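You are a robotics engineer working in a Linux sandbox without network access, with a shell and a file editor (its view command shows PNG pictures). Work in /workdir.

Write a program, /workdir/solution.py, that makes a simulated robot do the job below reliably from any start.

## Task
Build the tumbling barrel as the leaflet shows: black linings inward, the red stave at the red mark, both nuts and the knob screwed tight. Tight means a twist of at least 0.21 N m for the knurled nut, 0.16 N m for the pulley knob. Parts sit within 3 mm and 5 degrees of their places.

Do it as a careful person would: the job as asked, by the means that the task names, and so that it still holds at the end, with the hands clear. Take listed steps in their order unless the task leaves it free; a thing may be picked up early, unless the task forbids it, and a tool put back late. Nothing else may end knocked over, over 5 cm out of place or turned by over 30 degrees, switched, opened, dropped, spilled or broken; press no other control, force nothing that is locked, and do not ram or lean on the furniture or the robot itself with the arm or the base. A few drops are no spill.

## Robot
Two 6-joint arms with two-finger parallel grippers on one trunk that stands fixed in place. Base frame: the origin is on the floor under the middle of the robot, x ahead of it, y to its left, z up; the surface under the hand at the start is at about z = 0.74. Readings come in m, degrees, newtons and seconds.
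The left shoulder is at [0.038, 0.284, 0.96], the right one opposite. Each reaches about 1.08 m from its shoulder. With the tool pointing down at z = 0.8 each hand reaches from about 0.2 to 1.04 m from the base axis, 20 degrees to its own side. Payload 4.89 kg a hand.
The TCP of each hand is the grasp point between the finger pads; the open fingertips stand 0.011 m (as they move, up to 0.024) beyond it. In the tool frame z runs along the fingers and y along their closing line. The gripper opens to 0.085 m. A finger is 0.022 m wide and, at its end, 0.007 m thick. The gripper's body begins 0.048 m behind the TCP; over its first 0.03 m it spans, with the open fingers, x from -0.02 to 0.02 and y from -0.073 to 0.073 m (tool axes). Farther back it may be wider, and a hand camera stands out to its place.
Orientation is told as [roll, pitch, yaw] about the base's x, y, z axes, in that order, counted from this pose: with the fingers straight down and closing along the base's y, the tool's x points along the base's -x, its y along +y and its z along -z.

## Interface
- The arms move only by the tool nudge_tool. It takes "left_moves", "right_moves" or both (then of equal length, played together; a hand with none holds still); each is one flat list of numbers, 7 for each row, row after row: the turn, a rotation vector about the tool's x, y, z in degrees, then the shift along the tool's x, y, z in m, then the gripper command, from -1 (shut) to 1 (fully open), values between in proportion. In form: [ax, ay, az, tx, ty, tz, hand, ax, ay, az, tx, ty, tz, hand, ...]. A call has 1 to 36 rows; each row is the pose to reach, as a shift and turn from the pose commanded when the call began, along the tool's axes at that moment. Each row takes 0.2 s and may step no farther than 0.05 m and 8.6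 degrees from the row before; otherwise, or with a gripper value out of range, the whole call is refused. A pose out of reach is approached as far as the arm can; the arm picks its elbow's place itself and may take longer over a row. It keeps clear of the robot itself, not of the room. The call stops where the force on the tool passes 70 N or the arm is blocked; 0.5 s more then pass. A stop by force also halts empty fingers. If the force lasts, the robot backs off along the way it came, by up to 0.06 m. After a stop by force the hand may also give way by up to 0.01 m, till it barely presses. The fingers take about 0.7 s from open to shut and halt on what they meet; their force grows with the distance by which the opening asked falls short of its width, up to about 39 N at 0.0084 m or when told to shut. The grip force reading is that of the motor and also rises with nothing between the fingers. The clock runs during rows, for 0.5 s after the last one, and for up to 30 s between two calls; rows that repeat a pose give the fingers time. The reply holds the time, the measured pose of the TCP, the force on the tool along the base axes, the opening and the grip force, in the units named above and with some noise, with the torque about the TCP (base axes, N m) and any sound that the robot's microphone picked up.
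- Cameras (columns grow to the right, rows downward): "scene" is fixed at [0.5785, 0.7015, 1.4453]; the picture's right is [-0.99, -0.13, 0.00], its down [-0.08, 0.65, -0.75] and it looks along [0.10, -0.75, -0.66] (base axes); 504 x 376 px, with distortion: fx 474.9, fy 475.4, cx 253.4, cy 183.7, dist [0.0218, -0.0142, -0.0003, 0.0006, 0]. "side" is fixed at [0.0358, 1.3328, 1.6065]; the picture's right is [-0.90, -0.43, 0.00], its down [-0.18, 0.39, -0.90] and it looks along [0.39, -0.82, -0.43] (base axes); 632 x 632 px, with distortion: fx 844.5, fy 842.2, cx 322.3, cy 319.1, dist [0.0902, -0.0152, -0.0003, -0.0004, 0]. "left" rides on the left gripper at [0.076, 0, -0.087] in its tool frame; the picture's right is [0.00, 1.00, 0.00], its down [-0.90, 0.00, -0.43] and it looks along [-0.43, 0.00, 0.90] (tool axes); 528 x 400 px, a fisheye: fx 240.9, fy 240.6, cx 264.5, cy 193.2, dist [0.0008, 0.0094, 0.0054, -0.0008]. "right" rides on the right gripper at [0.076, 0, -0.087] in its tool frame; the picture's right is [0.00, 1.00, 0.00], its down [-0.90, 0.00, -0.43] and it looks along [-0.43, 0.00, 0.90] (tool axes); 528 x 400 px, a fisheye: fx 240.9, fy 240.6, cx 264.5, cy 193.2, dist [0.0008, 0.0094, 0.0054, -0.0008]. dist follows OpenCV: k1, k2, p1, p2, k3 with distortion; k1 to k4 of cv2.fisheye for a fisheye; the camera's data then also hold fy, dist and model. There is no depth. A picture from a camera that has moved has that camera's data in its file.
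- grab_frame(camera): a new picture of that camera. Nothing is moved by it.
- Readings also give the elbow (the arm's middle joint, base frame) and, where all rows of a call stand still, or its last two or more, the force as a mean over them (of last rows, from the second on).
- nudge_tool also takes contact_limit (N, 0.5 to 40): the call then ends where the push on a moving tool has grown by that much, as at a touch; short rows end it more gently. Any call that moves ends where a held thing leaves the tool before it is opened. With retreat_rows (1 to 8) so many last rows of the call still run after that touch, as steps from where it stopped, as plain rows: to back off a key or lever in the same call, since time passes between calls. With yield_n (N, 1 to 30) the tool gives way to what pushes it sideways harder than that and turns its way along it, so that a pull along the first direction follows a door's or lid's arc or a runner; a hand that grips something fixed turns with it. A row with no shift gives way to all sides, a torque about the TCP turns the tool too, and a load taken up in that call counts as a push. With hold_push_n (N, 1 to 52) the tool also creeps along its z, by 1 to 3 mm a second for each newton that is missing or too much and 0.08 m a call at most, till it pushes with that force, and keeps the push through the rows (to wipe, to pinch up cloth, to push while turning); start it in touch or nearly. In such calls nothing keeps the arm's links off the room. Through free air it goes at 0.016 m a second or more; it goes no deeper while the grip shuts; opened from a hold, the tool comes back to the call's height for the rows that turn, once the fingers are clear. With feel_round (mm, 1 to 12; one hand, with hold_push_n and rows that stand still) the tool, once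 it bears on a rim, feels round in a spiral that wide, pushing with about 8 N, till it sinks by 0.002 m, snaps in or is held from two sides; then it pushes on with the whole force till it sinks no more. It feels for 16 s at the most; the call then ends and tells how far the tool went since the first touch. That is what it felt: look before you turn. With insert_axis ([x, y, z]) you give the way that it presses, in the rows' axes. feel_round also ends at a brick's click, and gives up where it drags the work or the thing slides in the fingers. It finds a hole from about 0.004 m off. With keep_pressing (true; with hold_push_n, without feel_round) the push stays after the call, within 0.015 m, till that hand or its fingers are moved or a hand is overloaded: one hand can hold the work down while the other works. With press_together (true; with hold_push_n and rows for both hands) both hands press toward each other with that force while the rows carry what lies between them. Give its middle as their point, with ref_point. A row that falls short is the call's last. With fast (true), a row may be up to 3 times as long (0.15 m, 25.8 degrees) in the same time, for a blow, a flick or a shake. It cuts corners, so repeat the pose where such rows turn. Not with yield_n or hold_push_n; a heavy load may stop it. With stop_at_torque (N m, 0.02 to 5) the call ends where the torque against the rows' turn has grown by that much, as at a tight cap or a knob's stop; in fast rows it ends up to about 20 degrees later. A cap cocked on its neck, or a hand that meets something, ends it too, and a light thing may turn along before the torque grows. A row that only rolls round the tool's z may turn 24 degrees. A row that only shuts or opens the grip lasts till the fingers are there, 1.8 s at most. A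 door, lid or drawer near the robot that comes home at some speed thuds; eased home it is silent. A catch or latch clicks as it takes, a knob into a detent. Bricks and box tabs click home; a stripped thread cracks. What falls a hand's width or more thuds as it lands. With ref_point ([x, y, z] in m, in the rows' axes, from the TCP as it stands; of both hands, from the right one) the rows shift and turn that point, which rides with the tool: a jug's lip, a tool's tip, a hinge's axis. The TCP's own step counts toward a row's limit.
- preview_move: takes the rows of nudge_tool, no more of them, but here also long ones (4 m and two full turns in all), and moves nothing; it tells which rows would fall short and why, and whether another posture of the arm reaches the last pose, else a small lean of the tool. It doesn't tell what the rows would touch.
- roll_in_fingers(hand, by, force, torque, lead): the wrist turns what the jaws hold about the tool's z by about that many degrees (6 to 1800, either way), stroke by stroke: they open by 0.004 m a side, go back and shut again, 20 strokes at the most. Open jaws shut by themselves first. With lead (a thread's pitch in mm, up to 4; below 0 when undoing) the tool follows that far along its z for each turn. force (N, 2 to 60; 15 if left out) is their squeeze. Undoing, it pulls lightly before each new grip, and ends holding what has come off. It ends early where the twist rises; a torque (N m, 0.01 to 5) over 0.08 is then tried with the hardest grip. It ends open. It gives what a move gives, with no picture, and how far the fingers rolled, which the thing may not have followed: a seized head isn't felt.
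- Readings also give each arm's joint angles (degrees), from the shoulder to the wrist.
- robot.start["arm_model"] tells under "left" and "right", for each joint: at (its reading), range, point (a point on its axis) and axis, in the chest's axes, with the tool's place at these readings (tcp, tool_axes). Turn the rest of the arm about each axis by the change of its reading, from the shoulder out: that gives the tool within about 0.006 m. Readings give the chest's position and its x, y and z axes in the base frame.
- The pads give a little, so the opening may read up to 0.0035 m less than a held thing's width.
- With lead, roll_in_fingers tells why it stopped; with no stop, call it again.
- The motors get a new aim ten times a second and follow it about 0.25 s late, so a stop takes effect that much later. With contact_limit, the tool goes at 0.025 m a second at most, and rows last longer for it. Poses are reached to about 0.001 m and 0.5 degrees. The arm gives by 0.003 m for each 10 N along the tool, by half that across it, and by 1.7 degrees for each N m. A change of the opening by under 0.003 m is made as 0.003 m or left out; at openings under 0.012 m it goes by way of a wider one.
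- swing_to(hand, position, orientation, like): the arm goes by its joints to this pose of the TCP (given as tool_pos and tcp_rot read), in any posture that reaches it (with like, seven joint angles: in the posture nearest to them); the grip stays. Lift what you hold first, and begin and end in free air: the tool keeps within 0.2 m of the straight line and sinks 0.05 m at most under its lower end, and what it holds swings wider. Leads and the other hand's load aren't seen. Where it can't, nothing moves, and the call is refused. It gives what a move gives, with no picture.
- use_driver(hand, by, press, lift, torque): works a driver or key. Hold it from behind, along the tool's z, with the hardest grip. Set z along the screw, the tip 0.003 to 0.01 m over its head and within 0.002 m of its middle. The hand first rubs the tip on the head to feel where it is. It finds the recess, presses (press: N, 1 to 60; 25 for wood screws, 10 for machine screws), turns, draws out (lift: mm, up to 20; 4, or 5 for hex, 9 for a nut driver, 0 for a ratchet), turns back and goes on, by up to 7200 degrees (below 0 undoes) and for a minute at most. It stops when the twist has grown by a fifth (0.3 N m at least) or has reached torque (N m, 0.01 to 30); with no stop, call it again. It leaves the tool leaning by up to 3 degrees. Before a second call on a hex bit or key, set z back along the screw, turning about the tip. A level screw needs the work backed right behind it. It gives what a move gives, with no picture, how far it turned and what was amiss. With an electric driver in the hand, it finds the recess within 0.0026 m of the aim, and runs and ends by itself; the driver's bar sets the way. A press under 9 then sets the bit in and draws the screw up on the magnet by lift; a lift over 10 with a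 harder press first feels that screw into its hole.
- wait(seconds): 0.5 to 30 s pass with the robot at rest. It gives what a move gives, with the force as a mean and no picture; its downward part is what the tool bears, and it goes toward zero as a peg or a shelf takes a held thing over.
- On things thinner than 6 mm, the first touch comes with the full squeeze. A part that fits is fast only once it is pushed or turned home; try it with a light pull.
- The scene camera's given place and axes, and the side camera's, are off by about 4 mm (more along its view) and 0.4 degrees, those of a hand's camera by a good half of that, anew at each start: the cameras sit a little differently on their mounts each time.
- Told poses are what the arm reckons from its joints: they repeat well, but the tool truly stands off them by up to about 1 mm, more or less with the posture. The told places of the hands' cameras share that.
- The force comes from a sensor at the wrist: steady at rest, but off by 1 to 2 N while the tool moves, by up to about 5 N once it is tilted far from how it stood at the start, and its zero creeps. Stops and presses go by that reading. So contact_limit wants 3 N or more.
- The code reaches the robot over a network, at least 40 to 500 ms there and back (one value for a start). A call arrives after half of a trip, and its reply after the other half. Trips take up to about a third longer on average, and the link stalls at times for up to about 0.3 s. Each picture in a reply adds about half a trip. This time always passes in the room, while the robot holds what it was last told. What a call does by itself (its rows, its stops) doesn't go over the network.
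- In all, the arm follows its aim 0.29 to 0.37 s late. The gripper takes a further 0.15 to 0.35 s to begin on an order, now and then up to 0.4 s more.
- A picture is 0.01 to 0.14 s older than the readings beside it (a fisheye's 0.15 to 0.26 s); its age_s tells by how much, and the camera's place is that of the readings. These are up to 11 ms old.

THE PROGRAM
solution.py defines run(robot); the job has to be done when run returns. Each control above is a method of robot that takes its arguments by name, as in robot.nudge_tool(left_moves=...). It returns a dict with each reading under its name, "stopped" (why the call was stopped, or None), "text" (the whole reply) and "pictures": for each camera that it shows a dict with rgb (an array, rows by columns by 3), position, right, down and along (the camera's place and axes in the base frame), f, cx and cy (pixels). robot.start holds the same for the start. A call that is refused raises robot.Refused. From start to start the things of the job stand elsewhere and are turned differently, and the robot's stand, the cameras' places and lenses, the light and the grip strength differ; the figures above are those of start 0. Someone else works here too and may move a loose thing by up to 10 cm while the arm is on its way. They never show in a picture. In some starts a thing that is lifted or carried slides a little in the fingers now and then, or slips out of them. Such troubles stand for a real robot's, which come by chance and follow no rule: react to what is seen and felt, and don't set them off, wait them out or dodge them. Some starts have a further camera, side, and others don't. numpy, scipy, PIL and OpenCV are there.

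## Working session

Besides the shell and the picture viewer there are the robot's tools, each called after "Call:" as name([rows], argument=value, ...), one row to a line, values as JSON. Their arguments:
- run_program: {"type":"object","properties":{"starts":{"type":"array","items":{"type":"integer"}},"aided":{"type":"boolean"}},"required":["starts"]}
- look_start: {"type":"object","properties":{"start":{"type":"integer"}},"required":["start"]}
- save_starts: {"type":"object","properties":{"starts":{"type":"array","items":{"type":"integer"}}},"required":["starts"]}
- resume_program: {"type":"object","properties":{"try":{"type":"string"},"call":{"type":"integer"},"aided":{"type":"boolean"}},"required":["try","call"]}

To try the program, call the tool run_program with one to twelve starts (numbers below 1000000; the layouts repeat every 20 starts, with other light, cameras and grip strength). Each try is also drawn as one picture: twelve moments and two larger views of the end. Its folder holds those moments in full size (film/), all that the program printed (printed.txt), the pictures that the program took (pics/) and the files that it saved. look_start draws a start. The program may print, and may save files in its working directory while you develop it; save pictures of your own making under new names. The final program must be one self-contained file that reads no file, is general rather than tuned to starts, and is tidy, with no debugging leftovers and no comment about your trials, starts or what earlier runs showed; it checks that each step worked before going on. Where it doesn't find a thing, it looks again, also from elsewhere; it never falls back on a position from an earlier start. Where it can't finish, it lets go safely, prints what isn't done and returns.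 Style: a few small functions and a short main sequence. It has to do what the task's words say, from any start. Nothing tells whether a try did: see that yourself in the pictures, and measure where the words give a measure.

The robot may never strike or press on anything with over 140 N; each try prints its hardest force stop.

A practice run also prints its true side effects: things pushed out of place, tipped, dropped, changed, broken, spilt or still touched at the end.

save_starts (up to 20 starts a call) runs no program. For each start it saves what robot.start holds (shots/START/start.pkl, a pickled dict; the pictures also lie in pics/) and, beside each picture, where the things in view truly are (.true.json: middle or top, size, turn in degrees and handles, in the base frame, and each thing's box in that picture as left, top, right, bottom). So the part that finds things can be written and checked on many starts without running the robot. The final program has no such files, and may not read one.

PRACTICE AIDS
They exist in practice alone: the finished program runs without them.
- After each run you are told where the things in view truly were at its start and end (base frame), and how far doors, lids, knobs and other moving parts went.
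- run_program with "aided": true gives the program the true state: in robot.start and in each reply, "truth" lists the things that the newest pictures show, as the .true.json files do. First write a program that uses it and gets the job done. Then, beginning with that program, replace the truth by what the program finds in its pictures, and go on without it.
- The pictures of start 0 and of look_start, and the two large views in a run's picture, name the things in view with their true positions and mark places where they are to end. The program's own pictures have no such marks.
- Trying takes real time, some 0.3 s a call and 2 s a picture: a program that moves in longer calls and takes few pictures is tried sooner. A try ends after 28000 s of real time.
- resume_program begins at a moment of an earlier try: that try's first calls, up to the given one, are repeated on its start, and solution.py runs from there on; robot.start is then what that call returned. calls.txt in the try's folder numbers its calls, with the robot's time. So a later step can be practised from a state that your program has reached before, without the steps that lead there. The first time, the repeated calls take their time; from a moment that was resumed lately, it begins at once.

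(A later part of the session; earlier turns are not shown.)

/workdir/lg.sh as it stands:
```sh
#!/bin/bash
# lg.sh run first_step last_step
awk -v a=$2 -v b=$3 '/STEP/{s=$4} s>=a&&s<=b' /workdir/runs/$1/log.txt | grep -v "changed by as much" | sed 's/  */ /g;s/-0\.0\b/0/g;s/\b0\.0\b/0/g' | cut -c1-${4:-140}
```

Call:
run_program(starts=[26,27,28,29,30,31,32,33,34,35,36,37])

```text
start 26: the program ran to its end; ended at 1453 s after 704 calls; force stops 0; side effects: none; picture: runs/042_start26/film.png
truly, at the start (base frame, m): barrel foot middle [0.709, -0.002, 0.824], turned 80.0 degrees; barrel stave middle [0.628, 0.302, 0.806], turned 75.0 degrees; barrel stave middle [0.677, 0.289, 0.806], turned 75.0 degrees; barrel stave middle [0.725, 0.276, 0.806], turned 75.0 degrees; barrel stave middle [0.774, 0.264, 0.806], turned 75.0 degrees; red hatch stave middle [0.608, 0.224, 0.806], turned 75.0 degrees; barrel stave middle [0.657, 0.212, 0.806], turned 75.0 degrees; barrel stave middle [0.705, 0.199, 0.806], turned 75.0 degrees; barrel stave middle [0.753, 0.186, 0.806], turned 75.0 degrees; lifter bar middle [0.679, 0.356, 0.8], turned -105.0 degrees; lifter bar middle [0.756, 0.335, 0.8], turned -105.0 degrees; barrel top plate middle [0.727, -0.248, 0.776], turned -87.0 degrees; nylon spacer middle [0.526, 0.182, 0.744], turned -13.0 degrees; nylon spacer middle [0.543, -0.07, 0.744], turned 156.0 degrees; belt pulley middle [0.796, -0.495, 0.748], turned -101.0 degrees; knurled nut middle [0.577, -0.347, 0.746], turned -91.0 degrees
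truly, at the end (base frame, m): barrel foot middle [0.709, -0.002, 0.824], turned 80.0 degrees; barrel stave middle [0.762, -0.037, 0.812], turned -122.0 degrees; barrel stave middle [0.722, -0.064, 0.812], turned -168.0 degrees; barrel stave middle [0.675, -0.056, 0.812], turned 147.0 degrees; barrel stave middle [0.648, -0.017, 0.812], turned 102.0 degrees; red hatch stave middle [0.771, 0.011, 0.812], turned -78.0 degrees; barrel stave middle [0.656, 0.032, 0.812], turned 57.0 degrees; barrel stave middle [0.695, 0.059, 0.812], turned 12.0 degrees; barrel stave middle [0.742, 0.051, 0.812], turned -33.0 degrees; lifter bar middle [0.704, -0.032, 0.806], turned 80.0 degrees; lifter bar middle [0.714, 0.027, 0.806], turned 80.0 degrees; barrel top plate middle [0.71, -0.002, 0.9], turned -100.0 degrees; nylon spacer middle [0.724, 0.081, 0.886], turned -34.0 degrees; nylon spacer middle [0.694, -0.086, 0.886], turned 175.0 degrees; belt pulley middle [0.709, -0.002, 0.914], turned -10.0 degrees; knurled nut middle [0.694, -0.086, 0.897], turned -9.0 degrees
The barrel is built.
calls 704 t 1453.3 views 85

start 27: the program ran to its end; ended at 1695 s after 834 calls; force stops 0; side effects: none; picture: runs/042_start27/film.png
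truly, at the start (base frame, m): barrel foot middle [0.86, -0.002, 0.824], turned -100.0 degrees; barrel stave middle [0.709, 0.33, 0.806], turned 59.0 degrees; barrel stave middle [0.752, 0.305, 0.806], turned 59.0 degrees; barrel stave middle [0.795, 0.279, 0.806], turned 59.0 degrees; barrel stave middle [0.838, 0.253, 0.806], turned 59.0 degrees; red hatch stave middle [0.668, 0.262, 0.806], turned 59.0 degrees; barrel stave middle [0.711, 0.236, 0.806], turned 59.0 degrees; barrel stave middle [0.754, 0.21, 0.806], turned 59.0 degrees; barrel stave middle [0.796, 0.184, 0.806], turned 59.0 degrees; lifter bar middle [0.773, 0.368, 0.8], turned -121.0 degrees; lifter bar middle [0.841, 0.327, 0.8], turned -121.0 degrees; barrel top plate middle [0.85, -0.255, 0.776], turned -90.0 degrees; nylon spacer middle [0.634, -0.217, 0.744], turned 30.0 degrees; nylon spacer middle [0.691, -0.176, 0.744], turned 157.0 degrees; belt pulley middle [0.907, -0.531, 0.748], turned -167.0 degrees; knurled nut middle [0.678, -0.093, 0.746], turned -6.0 degrees
truly, at the end (base frame, m): barrel foot middle [0.723, 0.0, 0.824], turned -99.0 degrees; barrel stave middle [0.669, 0.033, 0.812], turned 58.0 degrees; barrel stave middle [0.708, 0.062, 0.812], turned 13.0 degrees; barrel stave middle [0.755, 0.054, 0.812], turned -32.0 degrees; barrel stave middle [0.783, 0.016, 0.812], turned -77.0 degrees; red hatch stave middle [0.661, -0.014, 0.812], turned 103.0 degrees; barrel stave middle [0.776, -0.032, 0.812], turned -122.0 degrees; barrel stave middle [0.737, -0.061, 0.812], turned -167.0 degrees; barrel stave middle [0.69, -0.053, 0.812], turned 148.0 degrees; lifter bar middle [0.728, 0.03, 0.806], turned 81.0 degrees; lifter bar middle [0.718, -0.029, 0.806], turned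 81.0 degrees; barrel top plate middle [0.722, 0.001, 0.9], turned -100.0 degrees; nylon spacer middle [0.736, 0.085, 0.886], turned 38.0 degrees; nylon spacer middle [0.708, -0.083, 0.886], turned 130.0 degrees; belt pulley middle [0.722, 0.001, 0.914], turned -101.0 degrees; knurled nut middle [0.709, -0.084, 0.897], turned 76.0 degrees
Trouble with the knob: the knob is no longer where it was.
The barrel is built.
calls 834 t 1694.4 views 101

start 28: the program ran to its end; ended at 1497 s after 706 calls; force stops 0; side effects: none; picture: runs/042_start28/film.png
truly, at the start (base frame, m): barrel foot middle [0.779, -0.106, 0.824], turned -86.0 degrees; barrel stave middle [0.743, 0.187, 0.806], turned 71.0 degrees; barrel stave middle [0.79, 0.17, 0.806], turned 71.0 degrees; barrel stave middle [0.838, 0.154, 0.806], turned 71.0 degrees; barrel stave middle [0.885, 0.138, 0.806], turned 71.0 degrees; red hatch stave middle [0.717, 0.111, 0.806], turned 71.0 degrees; barrel stave middle [0.764, 0.095, 0.806], turned 71.0 degrees; barrel stave middle [0.812, 0.078, 0.806], turned 71.0 degrees; barrel stave middle [0.859, 0.062, 0.806], turned 71.0 degrees; lifter bar middle [0.797, 0.237, 0.8], turned -109.0 degrees; lifter bar middle [0.873, 0.211, 0.8], turned -109.0 degrees; barrel top plate middle [0.822, -0.334, 0.776], turned -92.0 degrees; nylon spacer middle [0.613, 0.073, 0.744], turned -21.0 degrees; nylon spacer middle [0.556, -0.188, 0.744], turned 106.0 degrees; belt pulley middle [0.679, -0.528, 0.748], turned -140.0 degrees; knurled nut middle [0.607, -0.366, 0.746], turned 126.0 degrees
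truly, at the end (base frame, m): barrel foot middle [0.675, -0.067, 0.824], turned -86.0 degrees; barrel stave middle [0.73, -0.038, 0.812], turned -63.0 degrees; barrel stave middle [0.694, -0.007, 0.812], turned -19.0 degrees; barrel stave middle [0.646, -0.011, 0.812], turned 26.0 degrees; barrel stave middle [0.615, -0.048, 0.812], turned 72.0 degrees; red hatch stave middle [0.619, -0.096, 0.812], turned 117.0 degrees; barrel stave middle [0.656, -0.127, 0.812], turned 162.0 degrees; barrel stave middle [0.703, -0.123, 0.812], turned -153.0 degrees; barrel stave middle [0.735, -0.085, 0.812], turned -108.0 degrees; lifter bar middle [0.672, -0.037, 0.806], turned 94.0 degrees; lifter bar middle [0.677, -0.097, 0.806], turned 95.0 degrees; barrel top plate middle [0.675, -0.067, 0.9], turned -86.0 degrees; nylon spacer middle [0.68, -0.152, 0.886], turned -49.0 degrees; nylon spacer middle [0.667, 0.018, 0.886], turned 115.0 degrees; belt pulley middle [0.675, -0.067, 0.914], turned -90.0 degrees; knurled nut middle [0.668, 0.018, 0.897], turned -160.0 degrees
The barrel is built.
calls 706 t 1497.1 views 89

start 29: the program ran to its end; ended at 1382 s after 617 calls; force stops 0; side effects: none; picture: runs/042_start29/film.png
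truly, at the start (base frame, m): barrel foot middle [0.715, -0.054, 0.824], turned -79.0 degrees; barrel stave middle [0.566, 0.2, 0.806], turned 101.0 degrees; barrel stave middle [0.615, 0.21, 0.806], turned 101.0 degrees; barrel stave middle [0.664, 0.219, 0.806], turned 101.0 degrees; barrel stave middle [0.713, 0.229, 0.806], turned 101.0 degrees; red hatch stave middle [0.581, 0.121, 0.806], turned 101.0 degrees; barrel stave middle [0.63, 0.131, 0.806], turned 101.0 degrees; barrel stave middle [0.679, 0.141, 0.806], turned 101.0 degrees; barrel stave middle [0.728, 0.15, 0.806], turned 101.0 degrees; lifter bar middle [0.588, 0.27, 0.8], turned -79.0 degrees; lifter bar middle [0.666, 0.286, 0.8], turned -79.0 degrees; barrel top plate middle [0.728, -0.308, 0.776], turned -171.0 degrees; nylon spacer middle [0.554, -0.309, 0.744], turned -122.0 degrees; nylon spacer middle [0.493, -0.443, 0.744], turned -144.0 degrees; belt pulley middle [0.836, -0.536, 0.748], turned 161.0 degrees; knurled nut middle [0.55, -0.367, 0.746], turned -73.0 degrees
truly, at the end (base frame, m): barrel foot middle [0.696, -0.041, 0.824], turned -79.0 degrees; barrel stave middle [0.566, 0.2, 0.806], turned 101.0 degrees; barrel stave middle [0.708, 0.021, 0.812], turned -12.0 degrees; barrel stave middle [0.749, -0.006, 0.812], turned -56.0 degrees; barrel stave middle [0.499, -0.137, 0.745], turned -138.0 degrees; red hatch stave middle [0.644, -0.076, 0.812], turned 123.0 degrees; barrel stave middle [0.732, -0.093, 0.812], turned -146.0 degrees; barrel stave middle [0.683, -0.102, 0.812], turned 169.0 degrees; barrel stave middle [0.758, -0.053, 0.812], turned -102.0 degrees; lifter bar middle [0.691, -0.012, 0.806], turned -79.0 degrees; lifter bar middle [0.702, -0.071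, 0.806], turned -79.0 degrees; barrel top plate middle [0.728, -0.308, 0.776], turned -171.0 degrees; nylon spacer middle [0.554, -0.309, 0.744], turned -122.0 degrees; nylon spacer middle [0.493, -0.443, 0.744], turned -144.0 degrees; belt pulley middle [0.836, -0.536, 0.748], turned 161.0 degrees; knurled nut middle [0.55, -0.367, 0.746], turned -73.0 degrees
Trouble with a stave: the barrel is no longer where it was.
Trouble with a stave: the stave has slipped out of the fingers.
Trouble with a stave: there was no room to take the stave.
Trouble with a stave: there was no room to take the stave.
Trouble with a stave: there was no room to take the stave.
Trouble with a stave: the fingers missed the stave.
Trouble with a stave: the stave has slipped out of the fingers.
Not done: a stave, a stave, clearing the left hand, the top plate, the spacer, the spacer, the nut, the nut, tightening the nut, tightening the nut, tightening the nut, tightening the nut, tightening the nut, the pulley, the knob, tightening the knob, tightening the knob, clearing the right hand.
calls 617 t 1382.2 views 121

start 30: the program ran to its end; ended at 1725 s after 809 calls; force stops 0; side effects: none; picture: runs/042_start30/film.png
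truly, at the start (base frame, m): barrel foot middle [0.724, -0.016, 0.824], turned -84.0 degrees; barrel stave middle [0.619, 0.251, 0.806], turned 91.0 degrees; barrel stave middle [0.669, 0.252, 0.806], turned 91.0 degrees; barrel stave middle [0.719, 0.253, 0.806], turned 91.0 degrees; barrel stave middle [0.769, 0.254, 0.806], turned 91.0 degrees; red hatch stave middle [0.621, 0.171, 0.806], turned 91.0 degrees; barrel stave middle [0.671, 0.172, 0.806], turned 91.0 degrees; barrel stave middle [0.721, 0.173, 0.806], turned 91.0 degrees; barrel stave middle [0.771, 0.174, 0.806], turned 91.0 degrees; lifter bar middle [0.652, 0.316, 0.8], turned -89.0 degrees; lifter bar middle [0.732, 0.318, 0.8], turned -89.0 degrees; barrel top plate middle [0.748, -0.256, 0.776], turned -92.0 degrees; nylon spacer middle [0.54, -0.03, 0.744], turned 36.0 degrees; nylon spacer middle [0.486, 0.048, 0.744], turned -16.0 degrees; belt pulley middle [0.867, -0.428, 0.748], turned 147.0 degrees; knurled nut middle [0.605, -0.273, 0.746], turned 54.0 degrees
truly, at the end (base frame, m): barrel foot middle [0.725, -0.016, 0.824], turned -84.0 degrees; barrel stave middle [0.664, 0.001, 0.812], turned 73.0 degrees; barrel stave middle [0.742, 0.044, 0.812], turned -17.0 degrees; barrel stave middle [0.779, 0.015, 0.812], turned -61.0 degrees; barrel stave middle [0.694, 0.039, 0.812], turned 28.0 degrees; red hatch stave middle [0.669, -0.046, 0.812], turned 119.0 degrees; barrel stave middle [0.755, -0.071, 0.812], turned -151.0 degrees; barrel stave middle [0.707, -0.077, 0.812], turned 164.0 degrees; barrel stave middle [0.785, -0.033, 0.812], turned -106.0 degrees; lifter bar middle [0.721, 0.013, 0.806], turned 96.0 degrees; lifter bar middle [0.728, -0.046, 0.806], turned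 96.0 degrees; barrel top plate middle [0.724, -0.016, 0.9], turned -85.0 degrees; nylon spacer middle [0.715, 0.069, 0.886], turned 26.0 degrees; nylon spacer middle [0.733, -0.101, 0.886], turned -34.0 degrees; belt pulley middle [0.725, -0.016, 0.914], turned -174.0 degrees; knurled nut middle [0.716, 0.068, 0.897], turned 127.0 degrees
Trouble with the pulley: the pulley has slid in the fingers.
Trouble with the pulley: the pulley has slid in the fingers.
The barrel is built.
calls 809 t 1724.5 views 105

start 31: the program ran to its end; ended at 1364 s after 718 calls; force stops 0; side effects: none; picture: runs/042_start31/film.png
truly, at the start (base frame, m): barrel foot middle [0.616, 0.016, 0.824], turned -88.0 degrees; barrel stave middle [0.533, 0.294, 0.806], turned 82.0 degrees; barrel stave middle [0.583, 0.287, 0.806], turned 82.0 degrees; barrel stave middle [0.632, 0.28, 0.806], turned 82.0 degrees; barrel stave middle [0.682, 0.273, 0.806], turned 82.0 degrees; red hatch stave middle [0.522, 0.214, 0.806], turned 82.0 degrees; barrel stave middle [0.572, 0.207, 0.806], turned 82.0 degrees; barrel stave middle [0.621, 0.2, 0.806], turned 82.0 degrees; barrel stave middle [0.671, 0.193, 0.806], turned 82.0 degrees; lifter bar middle [0.577, 0.353, 0.8], turned -98.0 degrees; lifter bar middle [0.656, 0.342, 0.8], turned -98.0 degrees; barrel top plate middle [0.677, -0.25, 0.776], turned 77.0 degrees; nylon spacer middle [0.47, 0.092, 0.744], turned 33.0 degrees; nylon spacer middle [0.481, -0.18, 0.744], turned -82.0 degrees; belt pulley middle [0.501, -0.433, 0.748], turned -118.0 degrees; knurled nut middle [0.464, -0.251, 0.746], turned -58.0 degrees
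truly, at the end (base frame, m): barrel foot middle [0.616, 0.017, 0.824], turned -89.0 degrees; barrel stave middle [0.557, 0.04, 0.812], turned 69.0 degrees; barrel stave middle [0.59, 0.074, 0.812], turned 24.0 degrees; barrel stave middle [0.674, 0.042, 0.812], turned -66.0 degrees; barrel stave middle [0.638, 0.076, 0.812], turned -21.0 degrees; red hatch stave middle [0.559, -0.009, 0.812], turned 114.0 degrees; barrel stave middle [0.676, -0.005, 0.812], turned -111.0 degrees; barrel stave middle [0.595, -0.042, 0.812], turned 159.0 degrees; barrel stave middle [0.643, -0.04, 0.812], turned -156.0 degrees; lifter bar middle [0.616, 0.047, 0.806], turned 92.0 degrees; lifter bar middle [0.617, -0.013, 0.806], turned 91.0 degrees; barrel top plate middle [0.616, 0.017, 0.9], turned 91.0 degrees; nylon spacer middle [0.618, -0.068, 0.886], turned 112.0 degrees; nylon spacer middle [0.614, 0.102, 0.886], turned -67.0 degrees; belt pulley middle [0.616, 0.017, 0.914], turned -93.0 degrees; knurled nut middle [0.618, -0.068, 0.897], turned 23.0 degrees
The barrel is built.
calls 718 t 1363.7 views 85

start 32: the program ran to its end; ended at 1592 s after 804 calls; force stops 0; side effects: none; picture: runs/042_start32/film.png
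truly, at the start (base frame, m): barrel foot middle [0.767, -0.054, 0.824], turned -86.0 degrees; barrel stave middle [0.718, 0.223, 0.806], turned 110.0 degrees; barrel stave middle [0.765, 0.24, 0.806], turned 110.0 degrees; barrel stave middle [0.812, 0.257, 0.806], turned 110.0 degrees; barrel stave middle [0.859, 0.274, 0.806], turned 110.0 degrees; red hatch stave middle [0.745, 0.148, 0.806], turned 110.0 degrees; barrel stave middle [0.792, 0.165, 0.806], turned 110.0 degrees; barrel stave middle [0.839, 0.182, 0.806], turned 110.0 degrees; barrel stave middle [0.886, 0.199, 0.806], turned 110.0 degrees; lifter bar middle [0.729, 0.296, 0.8], turned -70.0 degrees; lifter bar middle [0.804, 0.323, 0.8], turned -70.0 degrees; barrel top plate middle [0.802, -0.376, 0.776], turned 83.0 degrees; nylon spacer middle [0.711, -0.201, 0.744], turned -63.0 degrees; nylon spacer middle [0.624, 0.029, 0.744], turned -147.0 degrees; belt pulley middle [0.636, -0.57, 0.748], turned -139.0 degrees; knurled nut middle [0.764, -0.218, 0.746], turned 177.0 degrees
truly, at the end (base frame, m): barrel foot middle [0.709, -0.025, 0.824], turned -87.0 degrees; barrel stave middle [0.768, -0.045, 0.812], turned -109.0 degrees; barrel stave middle [0.764, 0.004, 0.812], turned -64.0 degrees; barrel stave middle [0.68, 0.031, 0.812], turned 26.0 degrees; barrel stave middle [0.649, -0.005, 0.812], turned 71.0 degrees; red hatch stave middle [0.652, -0.053, 0.812], turned 116.0 degrees; barrel stave middle [0.689, -0.085, 0.812], turned 161.0 degrees; barrel stave middle [0.737, -0.082, 0.812], turned -154.0 degrees; barrel stave middle [0.727, 0.035, 0.812], turned -19.0 degrees; lifter bar middle [0.707, 0.005, 0.806], turned -86.0 degrees; lifter bar middle [0.71, -0.055, 0.806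], turned -86.0 degrees; barrel top plate middle [0.708, -0.025, 0.9], turned 93.0 degrees; nylon spacer middle [0.703, 0.06, 0.886], turned -172.0 degrees; nylon spacer middle [0.713, -0.11, 0.886], turned -157.0 degrees; belt pulley middle [0.709, -0.025, 0.914], turned 3.0 degrees; knurled nut middle [0.714, -0.11, 0.897], turned -105.0 degrees
Trouble with the knob: the knob is no longer where it was.
The barrel is built.
calls 804 t 1591.5 views 102

start 33: the program ran to its end; ended at 1545 s after 761 calls; force stops 0; side effects: none; picture: runs/042_start33/film.png
truly, at the start (base frame, m): barrel foot middle [0.607, -0.064, 0.824], turned -77.0 degrees; barrel stave middle [0.499, 0.209, 0.806], turned 113.0 degrees; barrel stave middle [0.545, 0.229, 0.806], turned 113.0 degrees; barrel stave middle [0.591, 0.249, 0.806], turned 113.0 degrees; barrel stave middle [0.637, 0.269, 0.806], turned 113.0 degrees; red hatch stave middle [0.531, 0.136, 0.806], turned 113.0 degrees; barrel stave middle [0.577, 0.156, 0.806], turned 113.0 degrees; barrel stave middle [0.623, 0.175, 0.806], turned 113.0 degrees; barrel stave middle [0.669, 0.195, 0.806], turned 113.0 degrees; lifter bar middle [0.506, 0.283, 0.8], turned -67.0 degrees; lifter bar middle [0.579, 0.315, 0.8], turned -67.0 degrees; barrel top plate middle [0.653, -0.308, 0.776], turned -92.0 degrees; nylon spacer middle [0.435, -0.08, 0.744], turned -30.0 degrees; nylon spacer middle [0.452, -0.283, 0.744], turned -93.0 degrees; belt pulley middle [0.634, -0.502, 0.748], turned 151.0 degrees; knurled nut middle [0.499, -0.279, 0.746], turned 117.0 degrees
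truly, at the end (base frame, m): barrel foot middle [0.607, -0.065, 0.824], turned -77.0 degrees; barrel stave middle [0.659, -0.029, 0.812], turned -54.0 degrees; barrel stave middle [0.618, -0.002, 0.812], turned -10.0 degrees; barrel stave middle [0.572, -0.012, 0.812], turned 35.0 degrees; barrel stave middle [0.545, -0.053, 0.812], turned 80.0 degrees; red hatch stave middle [0.556, -0.101, 0.812], turned 125.0 degrees; barrel stave middle [0.596, -0.126, 0.812], turned 170.0 degrees; barrel stave middle [0.643, -0.116, 0.812], turned -145.0 degrees; barrel stave middle [0.67, -0.075, 0.812], turned -100.0 degrees; lifter bar middle [0.601, -0.036, 0.806], turned -77.0 degrees; lifter bar middle [0.614, -0.094, 0.806], turned -77.0 degrees; barrel top plate middle [0.608, -0.065, 0.9], turned -78.0 degrees; nylon spacer middle [0.625, -0.148, 0.886], turned -68.0 degrees; nylon spacer middle [0.589, 0.018, 0.886], turned -67.0 degrees; belt pulley middle [0.608, -0.065, 0.914], turned -167.0 degrees; knurled nut middle [0.626, -0.148, 0.897], turned -96.0 degrees
Trouble with a stave: the stave has slid too far in the fingers.
Trouble with the pulley: the pulley has slipped out of the fingers.
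The barrel is built.
calls 761 t 1544.6 views 101

start 34: the program ran to its end; ended at 1862 s after 823 calls; force stops 0; side effects: none; picture: runs/042_start34/film.png
truly, at the start (base frame, m): barrel foot middle [0.796, -0.078, 0.824], turned -93.0 degrees; barrel stave middle [0.753, 0.233, 0.806], turned 91.0 degrees; barrel stave middle [0.803, 0.234, 0.806], turned 91.0 degrees; barrel stave middle [0.852, 0.235, 0.806], turned 91.0 degrees; barrel stave middle [0.902, 0.237, 0.806], turned 91.0 degrees; red hatch stave middle [0.755, 0.153, 0.806], turned 91.0 degrees; barrel stave middle [0.805, 0.154, 0.806], turned 91.0 degrees; barrel stave middle [0.855, 0.155, 0.806], turned 91.0 degrees; barrel stave middle [0.904, 0.157, 0.806], turned 91.0 degrees; lifter bar middle [0.786, 0.299, 0.8], turned -89.0 degrees; lifter bar middle [0.866, 0.301, 0.8], turned -89.0 degrees; barrel top plate middle [0.835, -0.317, 0.776], turned -7.0 degrees; nylon spacer middle [0.687, -0.225, 0.744], turned 72.0 degrees; nylon spacer middle [0.598, -0.068, 0.744], turned -76.0 degrees; belt pulley middle [0.616, -0.536, 0.748], turned 4.0 degrees; knurled nut middle [0.643, -0.31, 0.746], turned 146.0 degrees
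truly, at the end (base frame, m): barrel foot middle [0.713, -0.02, 0.824], turned -93.0 degrees; barrel stave middle [0.771, -0.046, 0.812], turned -115.0 degrees; barrel stave middle [0.74, 0.037, 0.812], turned -25.0 degrees; barrel stave middle [0.692, 0.039, 0.812], turned 19.0 degrees; barrel stave middle [0.656, 0.007, 0.812], turned 65.0 degrees; red hatch stave middle [0.654, -0.041, 0.812], turned 110.0 degrees; barrel stave middle [0.688, -0.077, 0.812], turned 155.0 degrees; barrel stave middle [0.735, -0.079, 0.812], turned -160.0 degrees; barrel stave middle [0.772, 0.002, 0.812], turned -70.0 degrees; lifter bar middle [0.715, 0.01, 0.806], turned 177.0 degrees; lifter bar middle [0.712, -0.05, 0.806], turned -93.0 degrees; barrel top plate middle [0.713, -0.019, 0.9], turned -94.0 degrees; nylon spacer middle [0.708, -0.105, 0.886], turned 70.0 degrees; nylon spacer middle [0.718, 0.065, 0.886], turned -66.0 degrees; belt pulley middle [0.714, -0.019, 0.914], turned 87.0 degrees; knurled nut middle [0.718, 0.065, 0.897], turned -137.0 degrees
Trouble with a lifter bar: the lifter bar has slipped out of the fingers.
Trouble with the spacer: the spacer is no longer where it was.
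The barrel is built.
calls 823 t 1861.7 views 110

start 35: the program ran to its end; ended at 2129 s after 937 calls; force stops 0; side effects: none; picture: runs/042_start35/film.png
truly, at the start (base frame, m): barrel foot middle [0.753, -0.017, 0.824], turned 179.0 degrees; barrel stave middle [0.614, 0.236, 0.806], turned 114.0 degrees; barrel stave middle [0.659, 0.256, 0.806], turned 114.0 degrees; barrel stave middle [0.705, 0.276, 0.806], turned 114.0 degrees; barrel stave middle [0.751, 0.297, 0.806], turned 114.0 degrees; red hatch stave middle [0.646, 0.163, 0.806], turned 114.0 degrees; barrel stave middle [0.692, 0.183, 0.806], turned 114.0 degrees; barrel stave middle [0.738, 0.203, 0.806], turned 114.0 degrees; barrel stave middle [0.783, 0.224, 0.806], turned 114.0 degrees; lifter bar middle [0.619, 0.31, 0.8], turned -66.0 degrees; lifter bar middle [0.692, 0.342, 0.8], turned -66.0 degrees; barrel top plate middle [0.729, -0.251, 0.776], turned -94.0 degrees; nylon spacer middle [0.587, 0.024, 0.744], turned -1.0 degrees; nylon spacer middle [0.83, -0.394, 0.744], turned 147.0 degrees; belt pulley middle [0.678, -0.471, 0.748], turned 56.0 degrees; knurled nut middle [0.555, -0.24, 0.746], turned -82.0 degrees
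truly, at the end (base frame, m): barrel foot middle [0.719, -0.007, 0.824], turned 180.0 degrees; barrel stave middle [0.743, -0.065, 0.812], turned -158.0 degrees; barrel stave middle [0.777, -0.031, 0.812], turned -113.0 degrees; barrel stave middle [0.778, 0.017, 0.812], turned -68.0 degrees; barrel stave middle [0.744, 0.051, 0.812], turned -23.0 degrees; red hatch stave middle [0.695, 0.051, 0.812], turned 22.0 degrees; barrel stave middle [0.661, 0.016, 0.812], turned 67.0 degrees; barrel stave middle [0.661, -0.031, 0.812], turned 112.0 degrees; barrel stave middle [0.695, -0.066, 0.812], turned 157.0 degrees; lifter bar middle [0.749, -0.007, 0.806], turned 0.0 degrees; lifter bar middle [0.69, -0.007, 0.806], turned 0.0 degrees; barrel top plate middle [0.72, -0.007, 0.9], turned 0.0 degrees; nylon spacer middle [0.804, -0.007, 0.886], turned 9.0 degrees; nylon spacer middle [0.634, -0.006, 0.886], turned 172.0 degrees; belt pulley middle [0.72, -0.006, 0.914], turned 180.0 degrees; knurled nut middle [0.804, -0.008, 0.897], turned -27.0 degrees
Trouble with bringing the foot within reach: the fingers missed the spacer.
Trouble with the top plate: the top plate does not go home.
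Trouble with the nut: the nut has slipped out of the fingers.
The barrel is built.
calls 937 t 2128.8 views 128

start 36: the program ran to its end; ended at 1520 s after 784 calls; force stops 0; side effects: none; picture: runs/042_start36/film.png
truly, at the start (base frame, m): barrel foot middle [0.721, -0.016, 0.824], turned -89.0 degrees; barrel stave middle [0.647, 0.306, 0.806], turned 66.0 degrees; barrel stave middle [0.693, 0.286, 0.806], turned 66.0 degrees; barrel stave middle [0.739, 0.266, 0.806], turned 66.0 degrees; barrel stave middle [0.785, 0.246, 0.806], turned 66.0 degrees; red hatch stave middle [0.615, 0.233, 0.806], turned 66.0 degrees; barrel stave middle [0.661, 0.213, 0.806], turned 66.0 degrees; barrel stave middle [0.707, 0.193, 0.806], turned 66.0 degrees; barrel stave middle [0.752, 0.172, 0.806], turned 66.0 degrees; lifter bar middle [0.706, 0.351, 0.8], turned -114.0 degrees; lifter bar middle [0.779, 0.319, 0.8], turned -114.0 degrees; barrel top plate middle [0.827, -0.296, 0.776], turned -89.0 degrees; nylon spacer middle [0.574, -0.134, 0.744], turned -27.0 degrees; nylon spacer middle [0.897, -0.099, 0.744], turned -160.0 degrees; belt pulley middle [0.575, -0.368, 0.748], turned 74.0 degrees; knurled nut middle [0.664, -0.152, 0.746], turned -179.0 degrees
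truly, at the end (base frame, m): barrel foot middle [0.721, -0.016, 0.824], turned -89.0 degrees; barrel stave middle [0.662, 0.008, 0.812], turned 69.0 degrees; barrel stave middle [0.695, 0.042, 0.812], turned 24.0 degrees; barrel stave middle [0.744, 0.042, 0.812], turned -21.0 degrees; barrel stave middle [0.779, 0.01, 0.812], turned -66.0 degrees; red hatch stave middle [0.664, -0.041, 0.812], turned 114.0 degrees; barrel stave middle [0.78, -0.038, 0.812], turned -111.0 degrees; barrel stave middle [0.747, -0.073, 0.812], turned -156.0 degrees; barrel stave middle [0.699, -0.075, 0.812], turned 159.0 degrees; lifter bar middle [0.72, 0.014, 0.806], turned 91.0 degrees; lifter bar middle [0.722, -0.046, 0.806], turned 91.0 degrees; barrel top plate middle [0.721, -0.016, 0.9], turned -89.0 degrees; nylon spacer middle [0.718, 0.069, 0.886], turned -27.0 degrees; nylon spacer middle [0.722, -0.101, 0.886], turned 173.0 degrees; belt pulley middle [0.721, -0.015, 0.914], turned 91.0 degrees; knurled nut middle [0.723, -0.101, 0.897], turned -114.0 degrees
Trouble with the nut: the nut has slipped out of the fingers.
Trouble with the pulley: the pulley has slipped out of the fingers.
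The barrel is built.
calls 784 t 1520.1 views 104

start 37: the program ran to its end; ended at 1909 s after 1020 calls; force stops 0; side effects: none; picture: runs/042_start37/film.png
truly, at the start (base frame, m): barrel foot middle [0.729, 0.007, 0.824], turned -90.0 degrees; barrel stave middle [0.653, 0.31, 0.806], turned 84.0 degrees; barrel stave middle [0.703, 0.305, 0.806], turned 84.0 degrees; barrel stave middle [0.752, 0.299, 0.806], turned 84.0 degrees; barrel stave middle [0.802, 0.294, 0.806], turned 84.0 degrees; red hatch stave middle [0.645, 0.23, 0.806], turned 84.0 degrees; barrel stave middle [0.694, 0.225, 0.806], turned 84.0 degrees; barrel stave middle [0.744, 0.22, 0.806], turned 84.0 degrees; barrel stave middle [0.794, 0.215, 0.806], turned 84.0 degrees; lifter bar middle [0.694, 0.371, 0.8], turned -96.0 degrees; lifter bar middle [0.774, 0.363, 0.8], turned -96.0 degrees; barrel top plate middle [0.716, -0.249, 0.776], turned -71.0 degrees; nylon spacer middle [0.588, 0.003, 0.744], turned 95.0 degrees; nylon spacer middle [0.659, -0.454, 0.744], turned -157.0 degrees; belt pulley middle [0.589, -0.485, 0.748], turned -164.0 degrees; knurled nut middle [0.548, -0.197, 0.746], turned 51.0 degrees
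truly, at the end (base frame, m): barrel foot middle [0.728, 0.005, 0.824], turned -92.0 degrees; barrel stave middle [0.671, 0.031, 0.812], turned 65.0 degrees; barrel stave middle [0.706, 0.064, 0.812], turned 20.0 degrees; barrel stave middle [0.787, 0.028, 0.812], turned -69.0 degrees; barrel stave middle [0.754, 0.062, 0.812], turned -25.0 degrees; red hatch stave middle [0.669, -0.016, 0.812], turned 111.0 degrees; barrel stave middle [0.786, -0.021, 0.812], turned -115.0 degrees; barrel stave middle [0.703, -0.053, 0.812], turned 155.0 degrees; barrel stave middle [0.751, -0.054, 0.812], turned -160.0 degrees; lifter bar middle [0.729, 0.035, 0.806], turned 88.0 degrees; lifter bar middle [0.727, -0.025, 0.806], turned 88.0 degrees; barrel top plate middle [0.728, 0.005, 0.9], turned -93.0 degrees; nylon spacer middle [0.724, -0.08, 0.886], turned 55.0 degrees; nylon spacer middle [0.731, 0.09, 0.886], turned 96.0 degrees; belt pulley middle [0.728, 0.006, 0.914], turned -92.0 degrees; knurled nut middle [0.724, -0.08, 0.897], turned -169.0 degrees
Trouble with the spacer: the fingers missed the spacer.
Trouble with the nut: the nut has slipped out of the fingers.
Trouble with the pulley: the pulley has slipped out of the fingers.
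Trouble with the pulley: the pulley has slid in the fingers.
Trouble with the pulley: the pulley has slid in the fingers.
The barrel is built.
calls 1020 t 1908.9 views 148
```

```bash
cd /workdir && cp -r dev dev_042 && ls && wc -l dev/p[0-9]_*.py && ./lg.sh 042_start29 11 11 | cut -c1-220 | head -150
```

```text
cal0.pkl
dev
dev_019
dev_022
dev_030
dev_042
dev_old
ed.py
f1.py
f10.py
f11.py
f12.py
f13.py
f14.py
f15.py
f16.py
f17.py
f18.py
f19.py
f2.py
f20.py
f21.py
f22.py
f23.py
f3.py
f30.py
f31.py
f32.py
f33.py
f34.py
f35.py
f36.py
f37.py
f38.py
f39.py
f4.py
f40.py
f41.py
f42.py
f43.py
f44.py
f45.py
f46.py
f47.py
f48.py
f49.py
f5.py
f50.py
f6.py
f7.py
f8.py
f9.py
fitdev.py
from.sh
geo.py
lay.py
lg.sh
mk.sh
mont.py
moves.py
off.py
pics
runs
shots
solution.py
start0
truth.py
turns.sh
v
  204 dev/p1_core.py
  213 dev/p2_see.py
  121 dev/p3_models.py
  429 dev/p4_find.py
  378 dev/p5_hand.py
  212 dev/p6_steps.py
 1557 total
277 614 STEP 11 a stave
277 614 top_grasp -> [712.4 229.9 855.0|0 0 -78.7]
280 619 look 52 draw_post [713.1 229.5 928.6|0.3 -0.1 -78.9] 
280 619 fit draw_post m0.65 d [-0.2 0.1 0|0 0 -0.4] 
282 624 feel close_on [0.6 -0.4 0.5|0.3 -0.1 -0.2] F [-1.3 0.5 0.4] w 0.026
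283 626 grip 0.01 F [-1.3 0.6 0.4] 27.7
285 629 feel carry_post [1.2 -0.8 0.3|0 -0.2 -0.2] F [-0.9 1. -0.8] w 0.01
289 633 look 53 carry_post [711.9 229.6 888.1|0.3 -0.1 -78.9] 
290 642 feel carry_post [-1.3 0.4 -0.4|0 -0.1 -0.3] F [-0.6 1.5 -0.1] w 0.01
294 647 look 54 carry_post [624.6 79.4 887.2|0.2 -0.4 -135.5] 
295 650 feel carry_post [-0.2 0.8 0.3|0.1 -0.2 -0.1] F [-1.2 0.9 -0.3] w 0.01
299 654 look 55 carry_post [629.1 43.4 887.7|0.3 -0.4 -146.6] 
299 654 fit barrel_has_moved m0.51 d [-0.2 -1.8 0|0 0 -0.5] 
299 654 PRINT Trouble with a stave: the barrel is no longer where it was.
301 658 free_spot -> [0.8592 0.264 0.74 ]
301 658 free_spot -> [0.8992 0.394 0.74 ]
301 658 free_spot -> [ 0.5292 -0.176 0.74 ]
307 679 feel set_aside [0.5 -0.2 6.0|0 -0.3 -0.2] F [-1.5 1.8 0.6] w 0.01
309 682 set_aside -> None
313 690 look 56 measure_barrel [716.5 -5.9 1050.1|-0.2 0.1 -120.9] 
316 696 look 57 measure_barrel [663.5 -16.4 1050.4|0.2 -0.1 -36.2] 
319 702 look 58 measure_barrel [669.8 -70.0 1050.2|0 0 49.1] 
319 702 fit measure_barrel m0.77 d [-0.2 -0.1 0|0 0 0] 
322 707 look 59 measure_rack [696.8 176.5 1020.0|-0.1 0.1 0.1] 
322 707 fit measure_rack m0.78 d [-0.2 0.1 0|0 0 -0.1] 
322 707 recover -> None
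325 716 look 60 views_round [618.5 -170.1 979.8|0.2 0.1 -176.6] 
328 722 look 61 views_round [524.2 -86.3 980.1|0 -0.1 -86.6] 
331 727 look 62 views_round [573.8 -215.7 980.1|0.2 0.2 -41.8] 
334 732 look 63 views_round [439.6 -181.3 980.6|0 -0.1 3.3] 
337 738 look 64 views_round [534.0 -265.4 980.2|0.1 0 93.2] 
337 738 fit find_post m0.64 d [1.1 2.6 1.4|-0.2 -0.8 1.8] 
337 738 fit find_post m0.25 d [4.3 -11.2 -1.9|-6.6 -3.0 -5.4] 
337 738 fit find_post m0.29 d [-12.3 -3.4 0.2|7.6 22.0 23.5] 
337 738 fit find_post m0.26 d [-3.0 4.4 1.1|-3.9 0.2 13.1] 
337 738 fit find_post m0.27 d [3.9 -1.2 -5.5|-6.4 -15.6 -14.9] 
337 738 fit find_post m0.35 d [5.0 9.9 10.9|18.1 -2.8 10.1] 
337 738 fit find_post m0.34 d [-2.9 -2.1 -2.4|0 3.8 23.6] 
337 738 find_post -> [531.2 -176.0 740.0|0 0 45.4]
337 738 top_grasp -> [531.2 -176.0 849.0|0 0 -44.6]
340 754 feel close_on [-0.2 0.4 0.5|0 0.1 -0.2] F [-1.3 0.8 0.8] w 0.0264
341 756 grip 0.01 F [-1.4 0.9 0.7] 27.2
343 760 feel carry_post [-0.6 0.9 -0.2|0 0.1 -0.2] F [-1. 0.8 -0.4] w 0.01
347 764 look 65 carry_post [531.7 -176.0 887.2|0 0.1 -44.8] 
348 769 STOP stopped in row 10 (left hand): the held thing left the tool; the commanded pose is now the measured one
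348 769 PRINT Trouble with a stave: the stave has slipped out of the fingers.
354 780 look 66 measure_barrel [716.3 -5.8 1050.1|0.2 0.1 -120.7] 
357 786 look 67 measure_barrel [663.6 -16.9 1049.7|0.1 0 -35.8] 
360 792 look 68 measure_barrel [669.7 -70.0 1049.7|0.2 0.1 48.9] 
360 792 fit measure_barrel m0.80 d [-0.1 -0.1 0|0 0 -0.1] 
363 797 look 69 measure_rack [696.3 176.1 1020.1|0.1 0.3 0] 
363 797 fit measure_rack m0.77 d [0.1 -0.1 0|0 0 -0.1] 
363 797 recover -> None
366 806 look 70 views_round [623.5 -76.4 980.0|0 -0.1 -170.9] 
369 812 look 71 views_round [521.0 -1.3 980.2|-0.1 -0.1 -81.2] 
372 817 look 72 views_round [582.6 -125.8 980.0|0.2 0.1 -36.2] 
375 822 look 73 views_round [445.8 -104.9 980.3|-0.2 0.1 9.1] 
378 828 look 74 views_round [548.4 -179.1 980.1|0 0.1 98.8] 
378 828 fit find_post m0.35 d [-13.2 -0.3 -22.6|5.1 7.4 -5.6] 
378 828 fit find_post m0.21 d [-4.9 8.0 1.6|5.3 2.6 -16.4] 
378 828 fit find_post m0.24 d [0.4 -7.8 4.5|-5.2 -0.7 4.2] 
378 828 fit find_post m0.13 d [5.2 -6.9 -9.5|-0.9 -4.5 1.3] 
378 828 fit find_post m0.62 d [2.8 -1.0 -0.5|-1.3 -0.3 -2.9] 
378 828 fit find_post m0.28 d [6.0 3.6 -24.0|12.9 -5.2 -21.5] 
378 828 fit find_post m0.31 d [7.2 8.1 8.8|-5.7 -16.9 -16.7] 
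378 828 find_post -> [532.5 -111.6 746.7|18.8 -87.6 8.4]
382 850 feel close_on [-0.2 0.1 -0.3|0 -0.1 0] F [-0.2 1.1 2.4] w 0.0712
383 852 grip 0.0512 F [0.1 1.3 2.9] 27.4
384 855 pick_fallen -> None
384 855 free_spot -> [ 0.5271 -0.1833 0.74 ]
387 868 feel set_aside [0.3 0.3 2.9|0 -0.1 0.1] F [-0.2 2.5 1.6] w 0.048
389 872 set_aside -> None
394 881 look 75 views_round [603.8 -141.6 980.3|-0.1 -0.1 -157.1] 
399 890 look 76 views_round [484.5 -93.8 980.6|0 -0.1 -67.3] 
404 898 look 77 views_round [576.3 -199.0 980.2|0.2 0 -22.2] 
407 903 look 78 views_round [437.6 -211.2 979.9|-0.1 0.2 22.9] 
410 909 look 79 views_round [555.5 -259.3 980.1|0 0.2 112.6] 
410 909 fit find_post m0.77 d [2.5 3.5 -1.7|-5.4 -17.4 8.5] 
410 909 fit find_post m0.84 d [0.5 0.8 0.6|-1.0 -0.7 1.4] 
410 909 find_post -> [544.1 -199.3 746.2|-63.8 -64.1 134.6]
412 926 feel draw_clear [0.4 -0.1 1.9|-0.1 0.2 -0.2] F [-1.4 1.8 4.6] w 0
413 930 draw_clear -> None
413 930 TROUBLE in pick_fallen there was no room to take the stave
413 930 PRINT Trouble with a stave: there was no room to take the stave.
421 944 look 80 measure_barrel [716.5 -6.5 1049.5|0.2 0.3 -120.6] 
424 951 look 81 measure_barrel [663.6 -17.4 1049.8|0.3 0.3 -35.6] 
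427 957 look 82 measure_barrel [669.9 -71.2 1049.7|0.1 0.2 49.3] 
427 957 fit measure_barrel m0.78 d [0.1 0.1 0|0 0 0.1] 
430 962 look 83 measure_rack [695.9 175.4 1020.2|0.1 0.2 0.1] 
430 962 fit measure_rack m0.78 d [0.4 -0.1 0|0 0 -0.1] 
430 962 recover -> None
435 973 look 84 views_round [650.3 -147.8 979.6|0.1 0.1 -173.7] 
440 982 look 85 views_round [552.4 -67.7 980.3|0 0 -83.7] 
445 990 look 86 views_round [608.8 -194.9 980.1|0.2 -0.1 -38.7] 
450 997 look 87 views_round [472.4 -167.1 979.9|0.1 0 6.3] 
455 1006 look 88 views_round [571.4 -246.8 980.2|0 -0.3 96.2] 
455 1006 fit find_post m0.43 d [0.3 -4.1 -13.5|-1.1 10.2 29.9] 
455 1006 fit find_post m0.38 d [-3.8 3.1 -14.3|1.9 -1.5 10.1] 
455 1006 fit find_post m0.78 d [0 1.0 0.6|-0.5 -0.2 0.2] 
455 1006 find_post -> [595.8 -198.6 746.2|-61.9 -66.1 137.0]
457 1023 feel draw_clear [0.8 0.6 2.1|0 -0.1 0] F [-0.8 1.3 1.6] w 0
458 1027 draw_clear -> None
458 1027 TROUBLE in pick_fallen there was no room to take the stave
458 1027 PRINT Trouble with a stave: there was no room to take the stave.
466 1042 look 89 measure_barrel [716.4 -5.8 1049.8|0 -0.2 -120.7] 
469 1048 look 90 measure_barrel [663.8 -16.5 1049.9|0.1 -0.1 -35.7] 
472 1054 look 91 measure_barrel [670.0 -70.1 1050.0|0 0 49.3] 
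472 1054 fit measure_barrel m0.78 d [0 0.3 0|0 0 0.1] 
475 1059 look 92 measure_rack [696.9 176.0 1019.9|0.1 -0.2 0.2] 
475 1059 fit measure_rack m0.78 d [-0.3 0.2 0|0 0 0.1] 
475 1059 recover -> None
480 1071 look 93 views_round [642.1 -214.2 979.7|0.1 -0.1 -177.6] 
483 1077 look 94 views_round [548.5 -127.7 980.2|0 -0.3 -87.7] 
486 1082 look 95 views_round [596.3 -258.5 980.0|0 0.1 -42.5] 
489 1087 look 96 views_round [462.4 -221.0 979.5|0.1 -0.3 2.3] 
492 1093 look 97 views_round [554.4 -303.6 980.1|0.1 -0.2 92.2] 
492 1093 fit find_post m0.35 d [-3.8 -5.5 -1.7|-7.2 0.3 9.9] 
492 1093 fit find_post m0.42 d [-2.4 2.5 -11.5|5.7 13.2 17.3] 
492 1093 fit find_post m0.77 d [0.1 0.7 0.4|0.7 0.4 1.3] 
492 1093 find_post -> [594.8 -248.5 746.3|-64.6 -63.4 133.9]
494 1109 feel draw_clear [0.2 -0.1 1.9|-0.1 -0.2 0.1] F [-0.9 0.8 2.2] w 0
495 1114 draw_clear -> None
495 1114 TROUBLE in pick_fallen there was no room to take the stave
495 1114 PRINT Trouble with a stave: there was no room to take the stave.
503 1128 look 98 measure_barrel [716.1 -6.2 1050.6|0.3 0.3 -120.7] 
506 1134 look 99 measure_barrel [663.4 -16.5 1050.3|0.2 0.1 -36.0] 
509 1141 look 100 measure_barrel [669.4 -70.4 1050.5|0.2 0.1 49.0] 
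509 1141 fit measure_barrel m0.79 d [0 -0.3 0|0 0 -0.1] 
514 1148 look 101 measure_rack [696.7 175.8 1019.4|0 0.1 0.2] 
514 1148 fit measure_rack m0.78 d [0.1 -0.3 0|0 0 -0.1] 
514 1148 recover -> None
519 1160 look 102 views_round [626.9 -139.6 980.4|-0.3 0 -174.5] 
524 1168 look 103 views_round [529.0 -58.4 979.8|-0.2 -0.2 -84.4] 
527 1174 look 104 views_round [584.0 -185.8 980.3|-0.3 0.1 -39.2] 
532 1181 look 105 views_round [447.9 -156.8 980.0|-0.3 0.2 5.8] 
537 1190 look 106 views_round [546.0 -237.4 979.9|0 0.1 95.7] 
537 1190 fit find_post m0.67 d [4.3 4.3 -5.0|14.2 12.1 7.8] 
537 1190 fit find_post m0.29 d [-0.5 0.6 -5.8|2.1 4.6 3.1] 
537 1190 fit find_post m0.75 d [0 0.8 1.7|-1.1 -1.5 1.2] 
537 1190 find_post -> [494.5 -110.3 745.0|59.8 66.1 317.8]
540 1206 feel close_on [-1.1 -0.7 -0.4|-0.3 0.1 0.1] F [-2.1 1.4 1.8] w 0.0712
541 1208 grip 0.0553 F [-1.8 1.1 1.9] 27.4
542 1210 pick_fallen -> None
542 1210 free_spot -> [0.866 0.2522 0.74 ]
542 1210 free_spot -> [ 0.526 -0.1778 0.74 ]
547 1225 feel set_aside [-0.4 0.7 5.2|0.1 0 -0.1] F [-0.1 2.7 2.6] w 0.0553
549 1228 SOUND heard: thud
549 1228 set_aside -> None
552 1236 look 107 views_round [601.8 -135.0 979.8|0.1 0.1 -156.7] 
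555 1242 look 108 views_round [484.0 -87.9 979.7|0.1 0.2 -67.0] 
```

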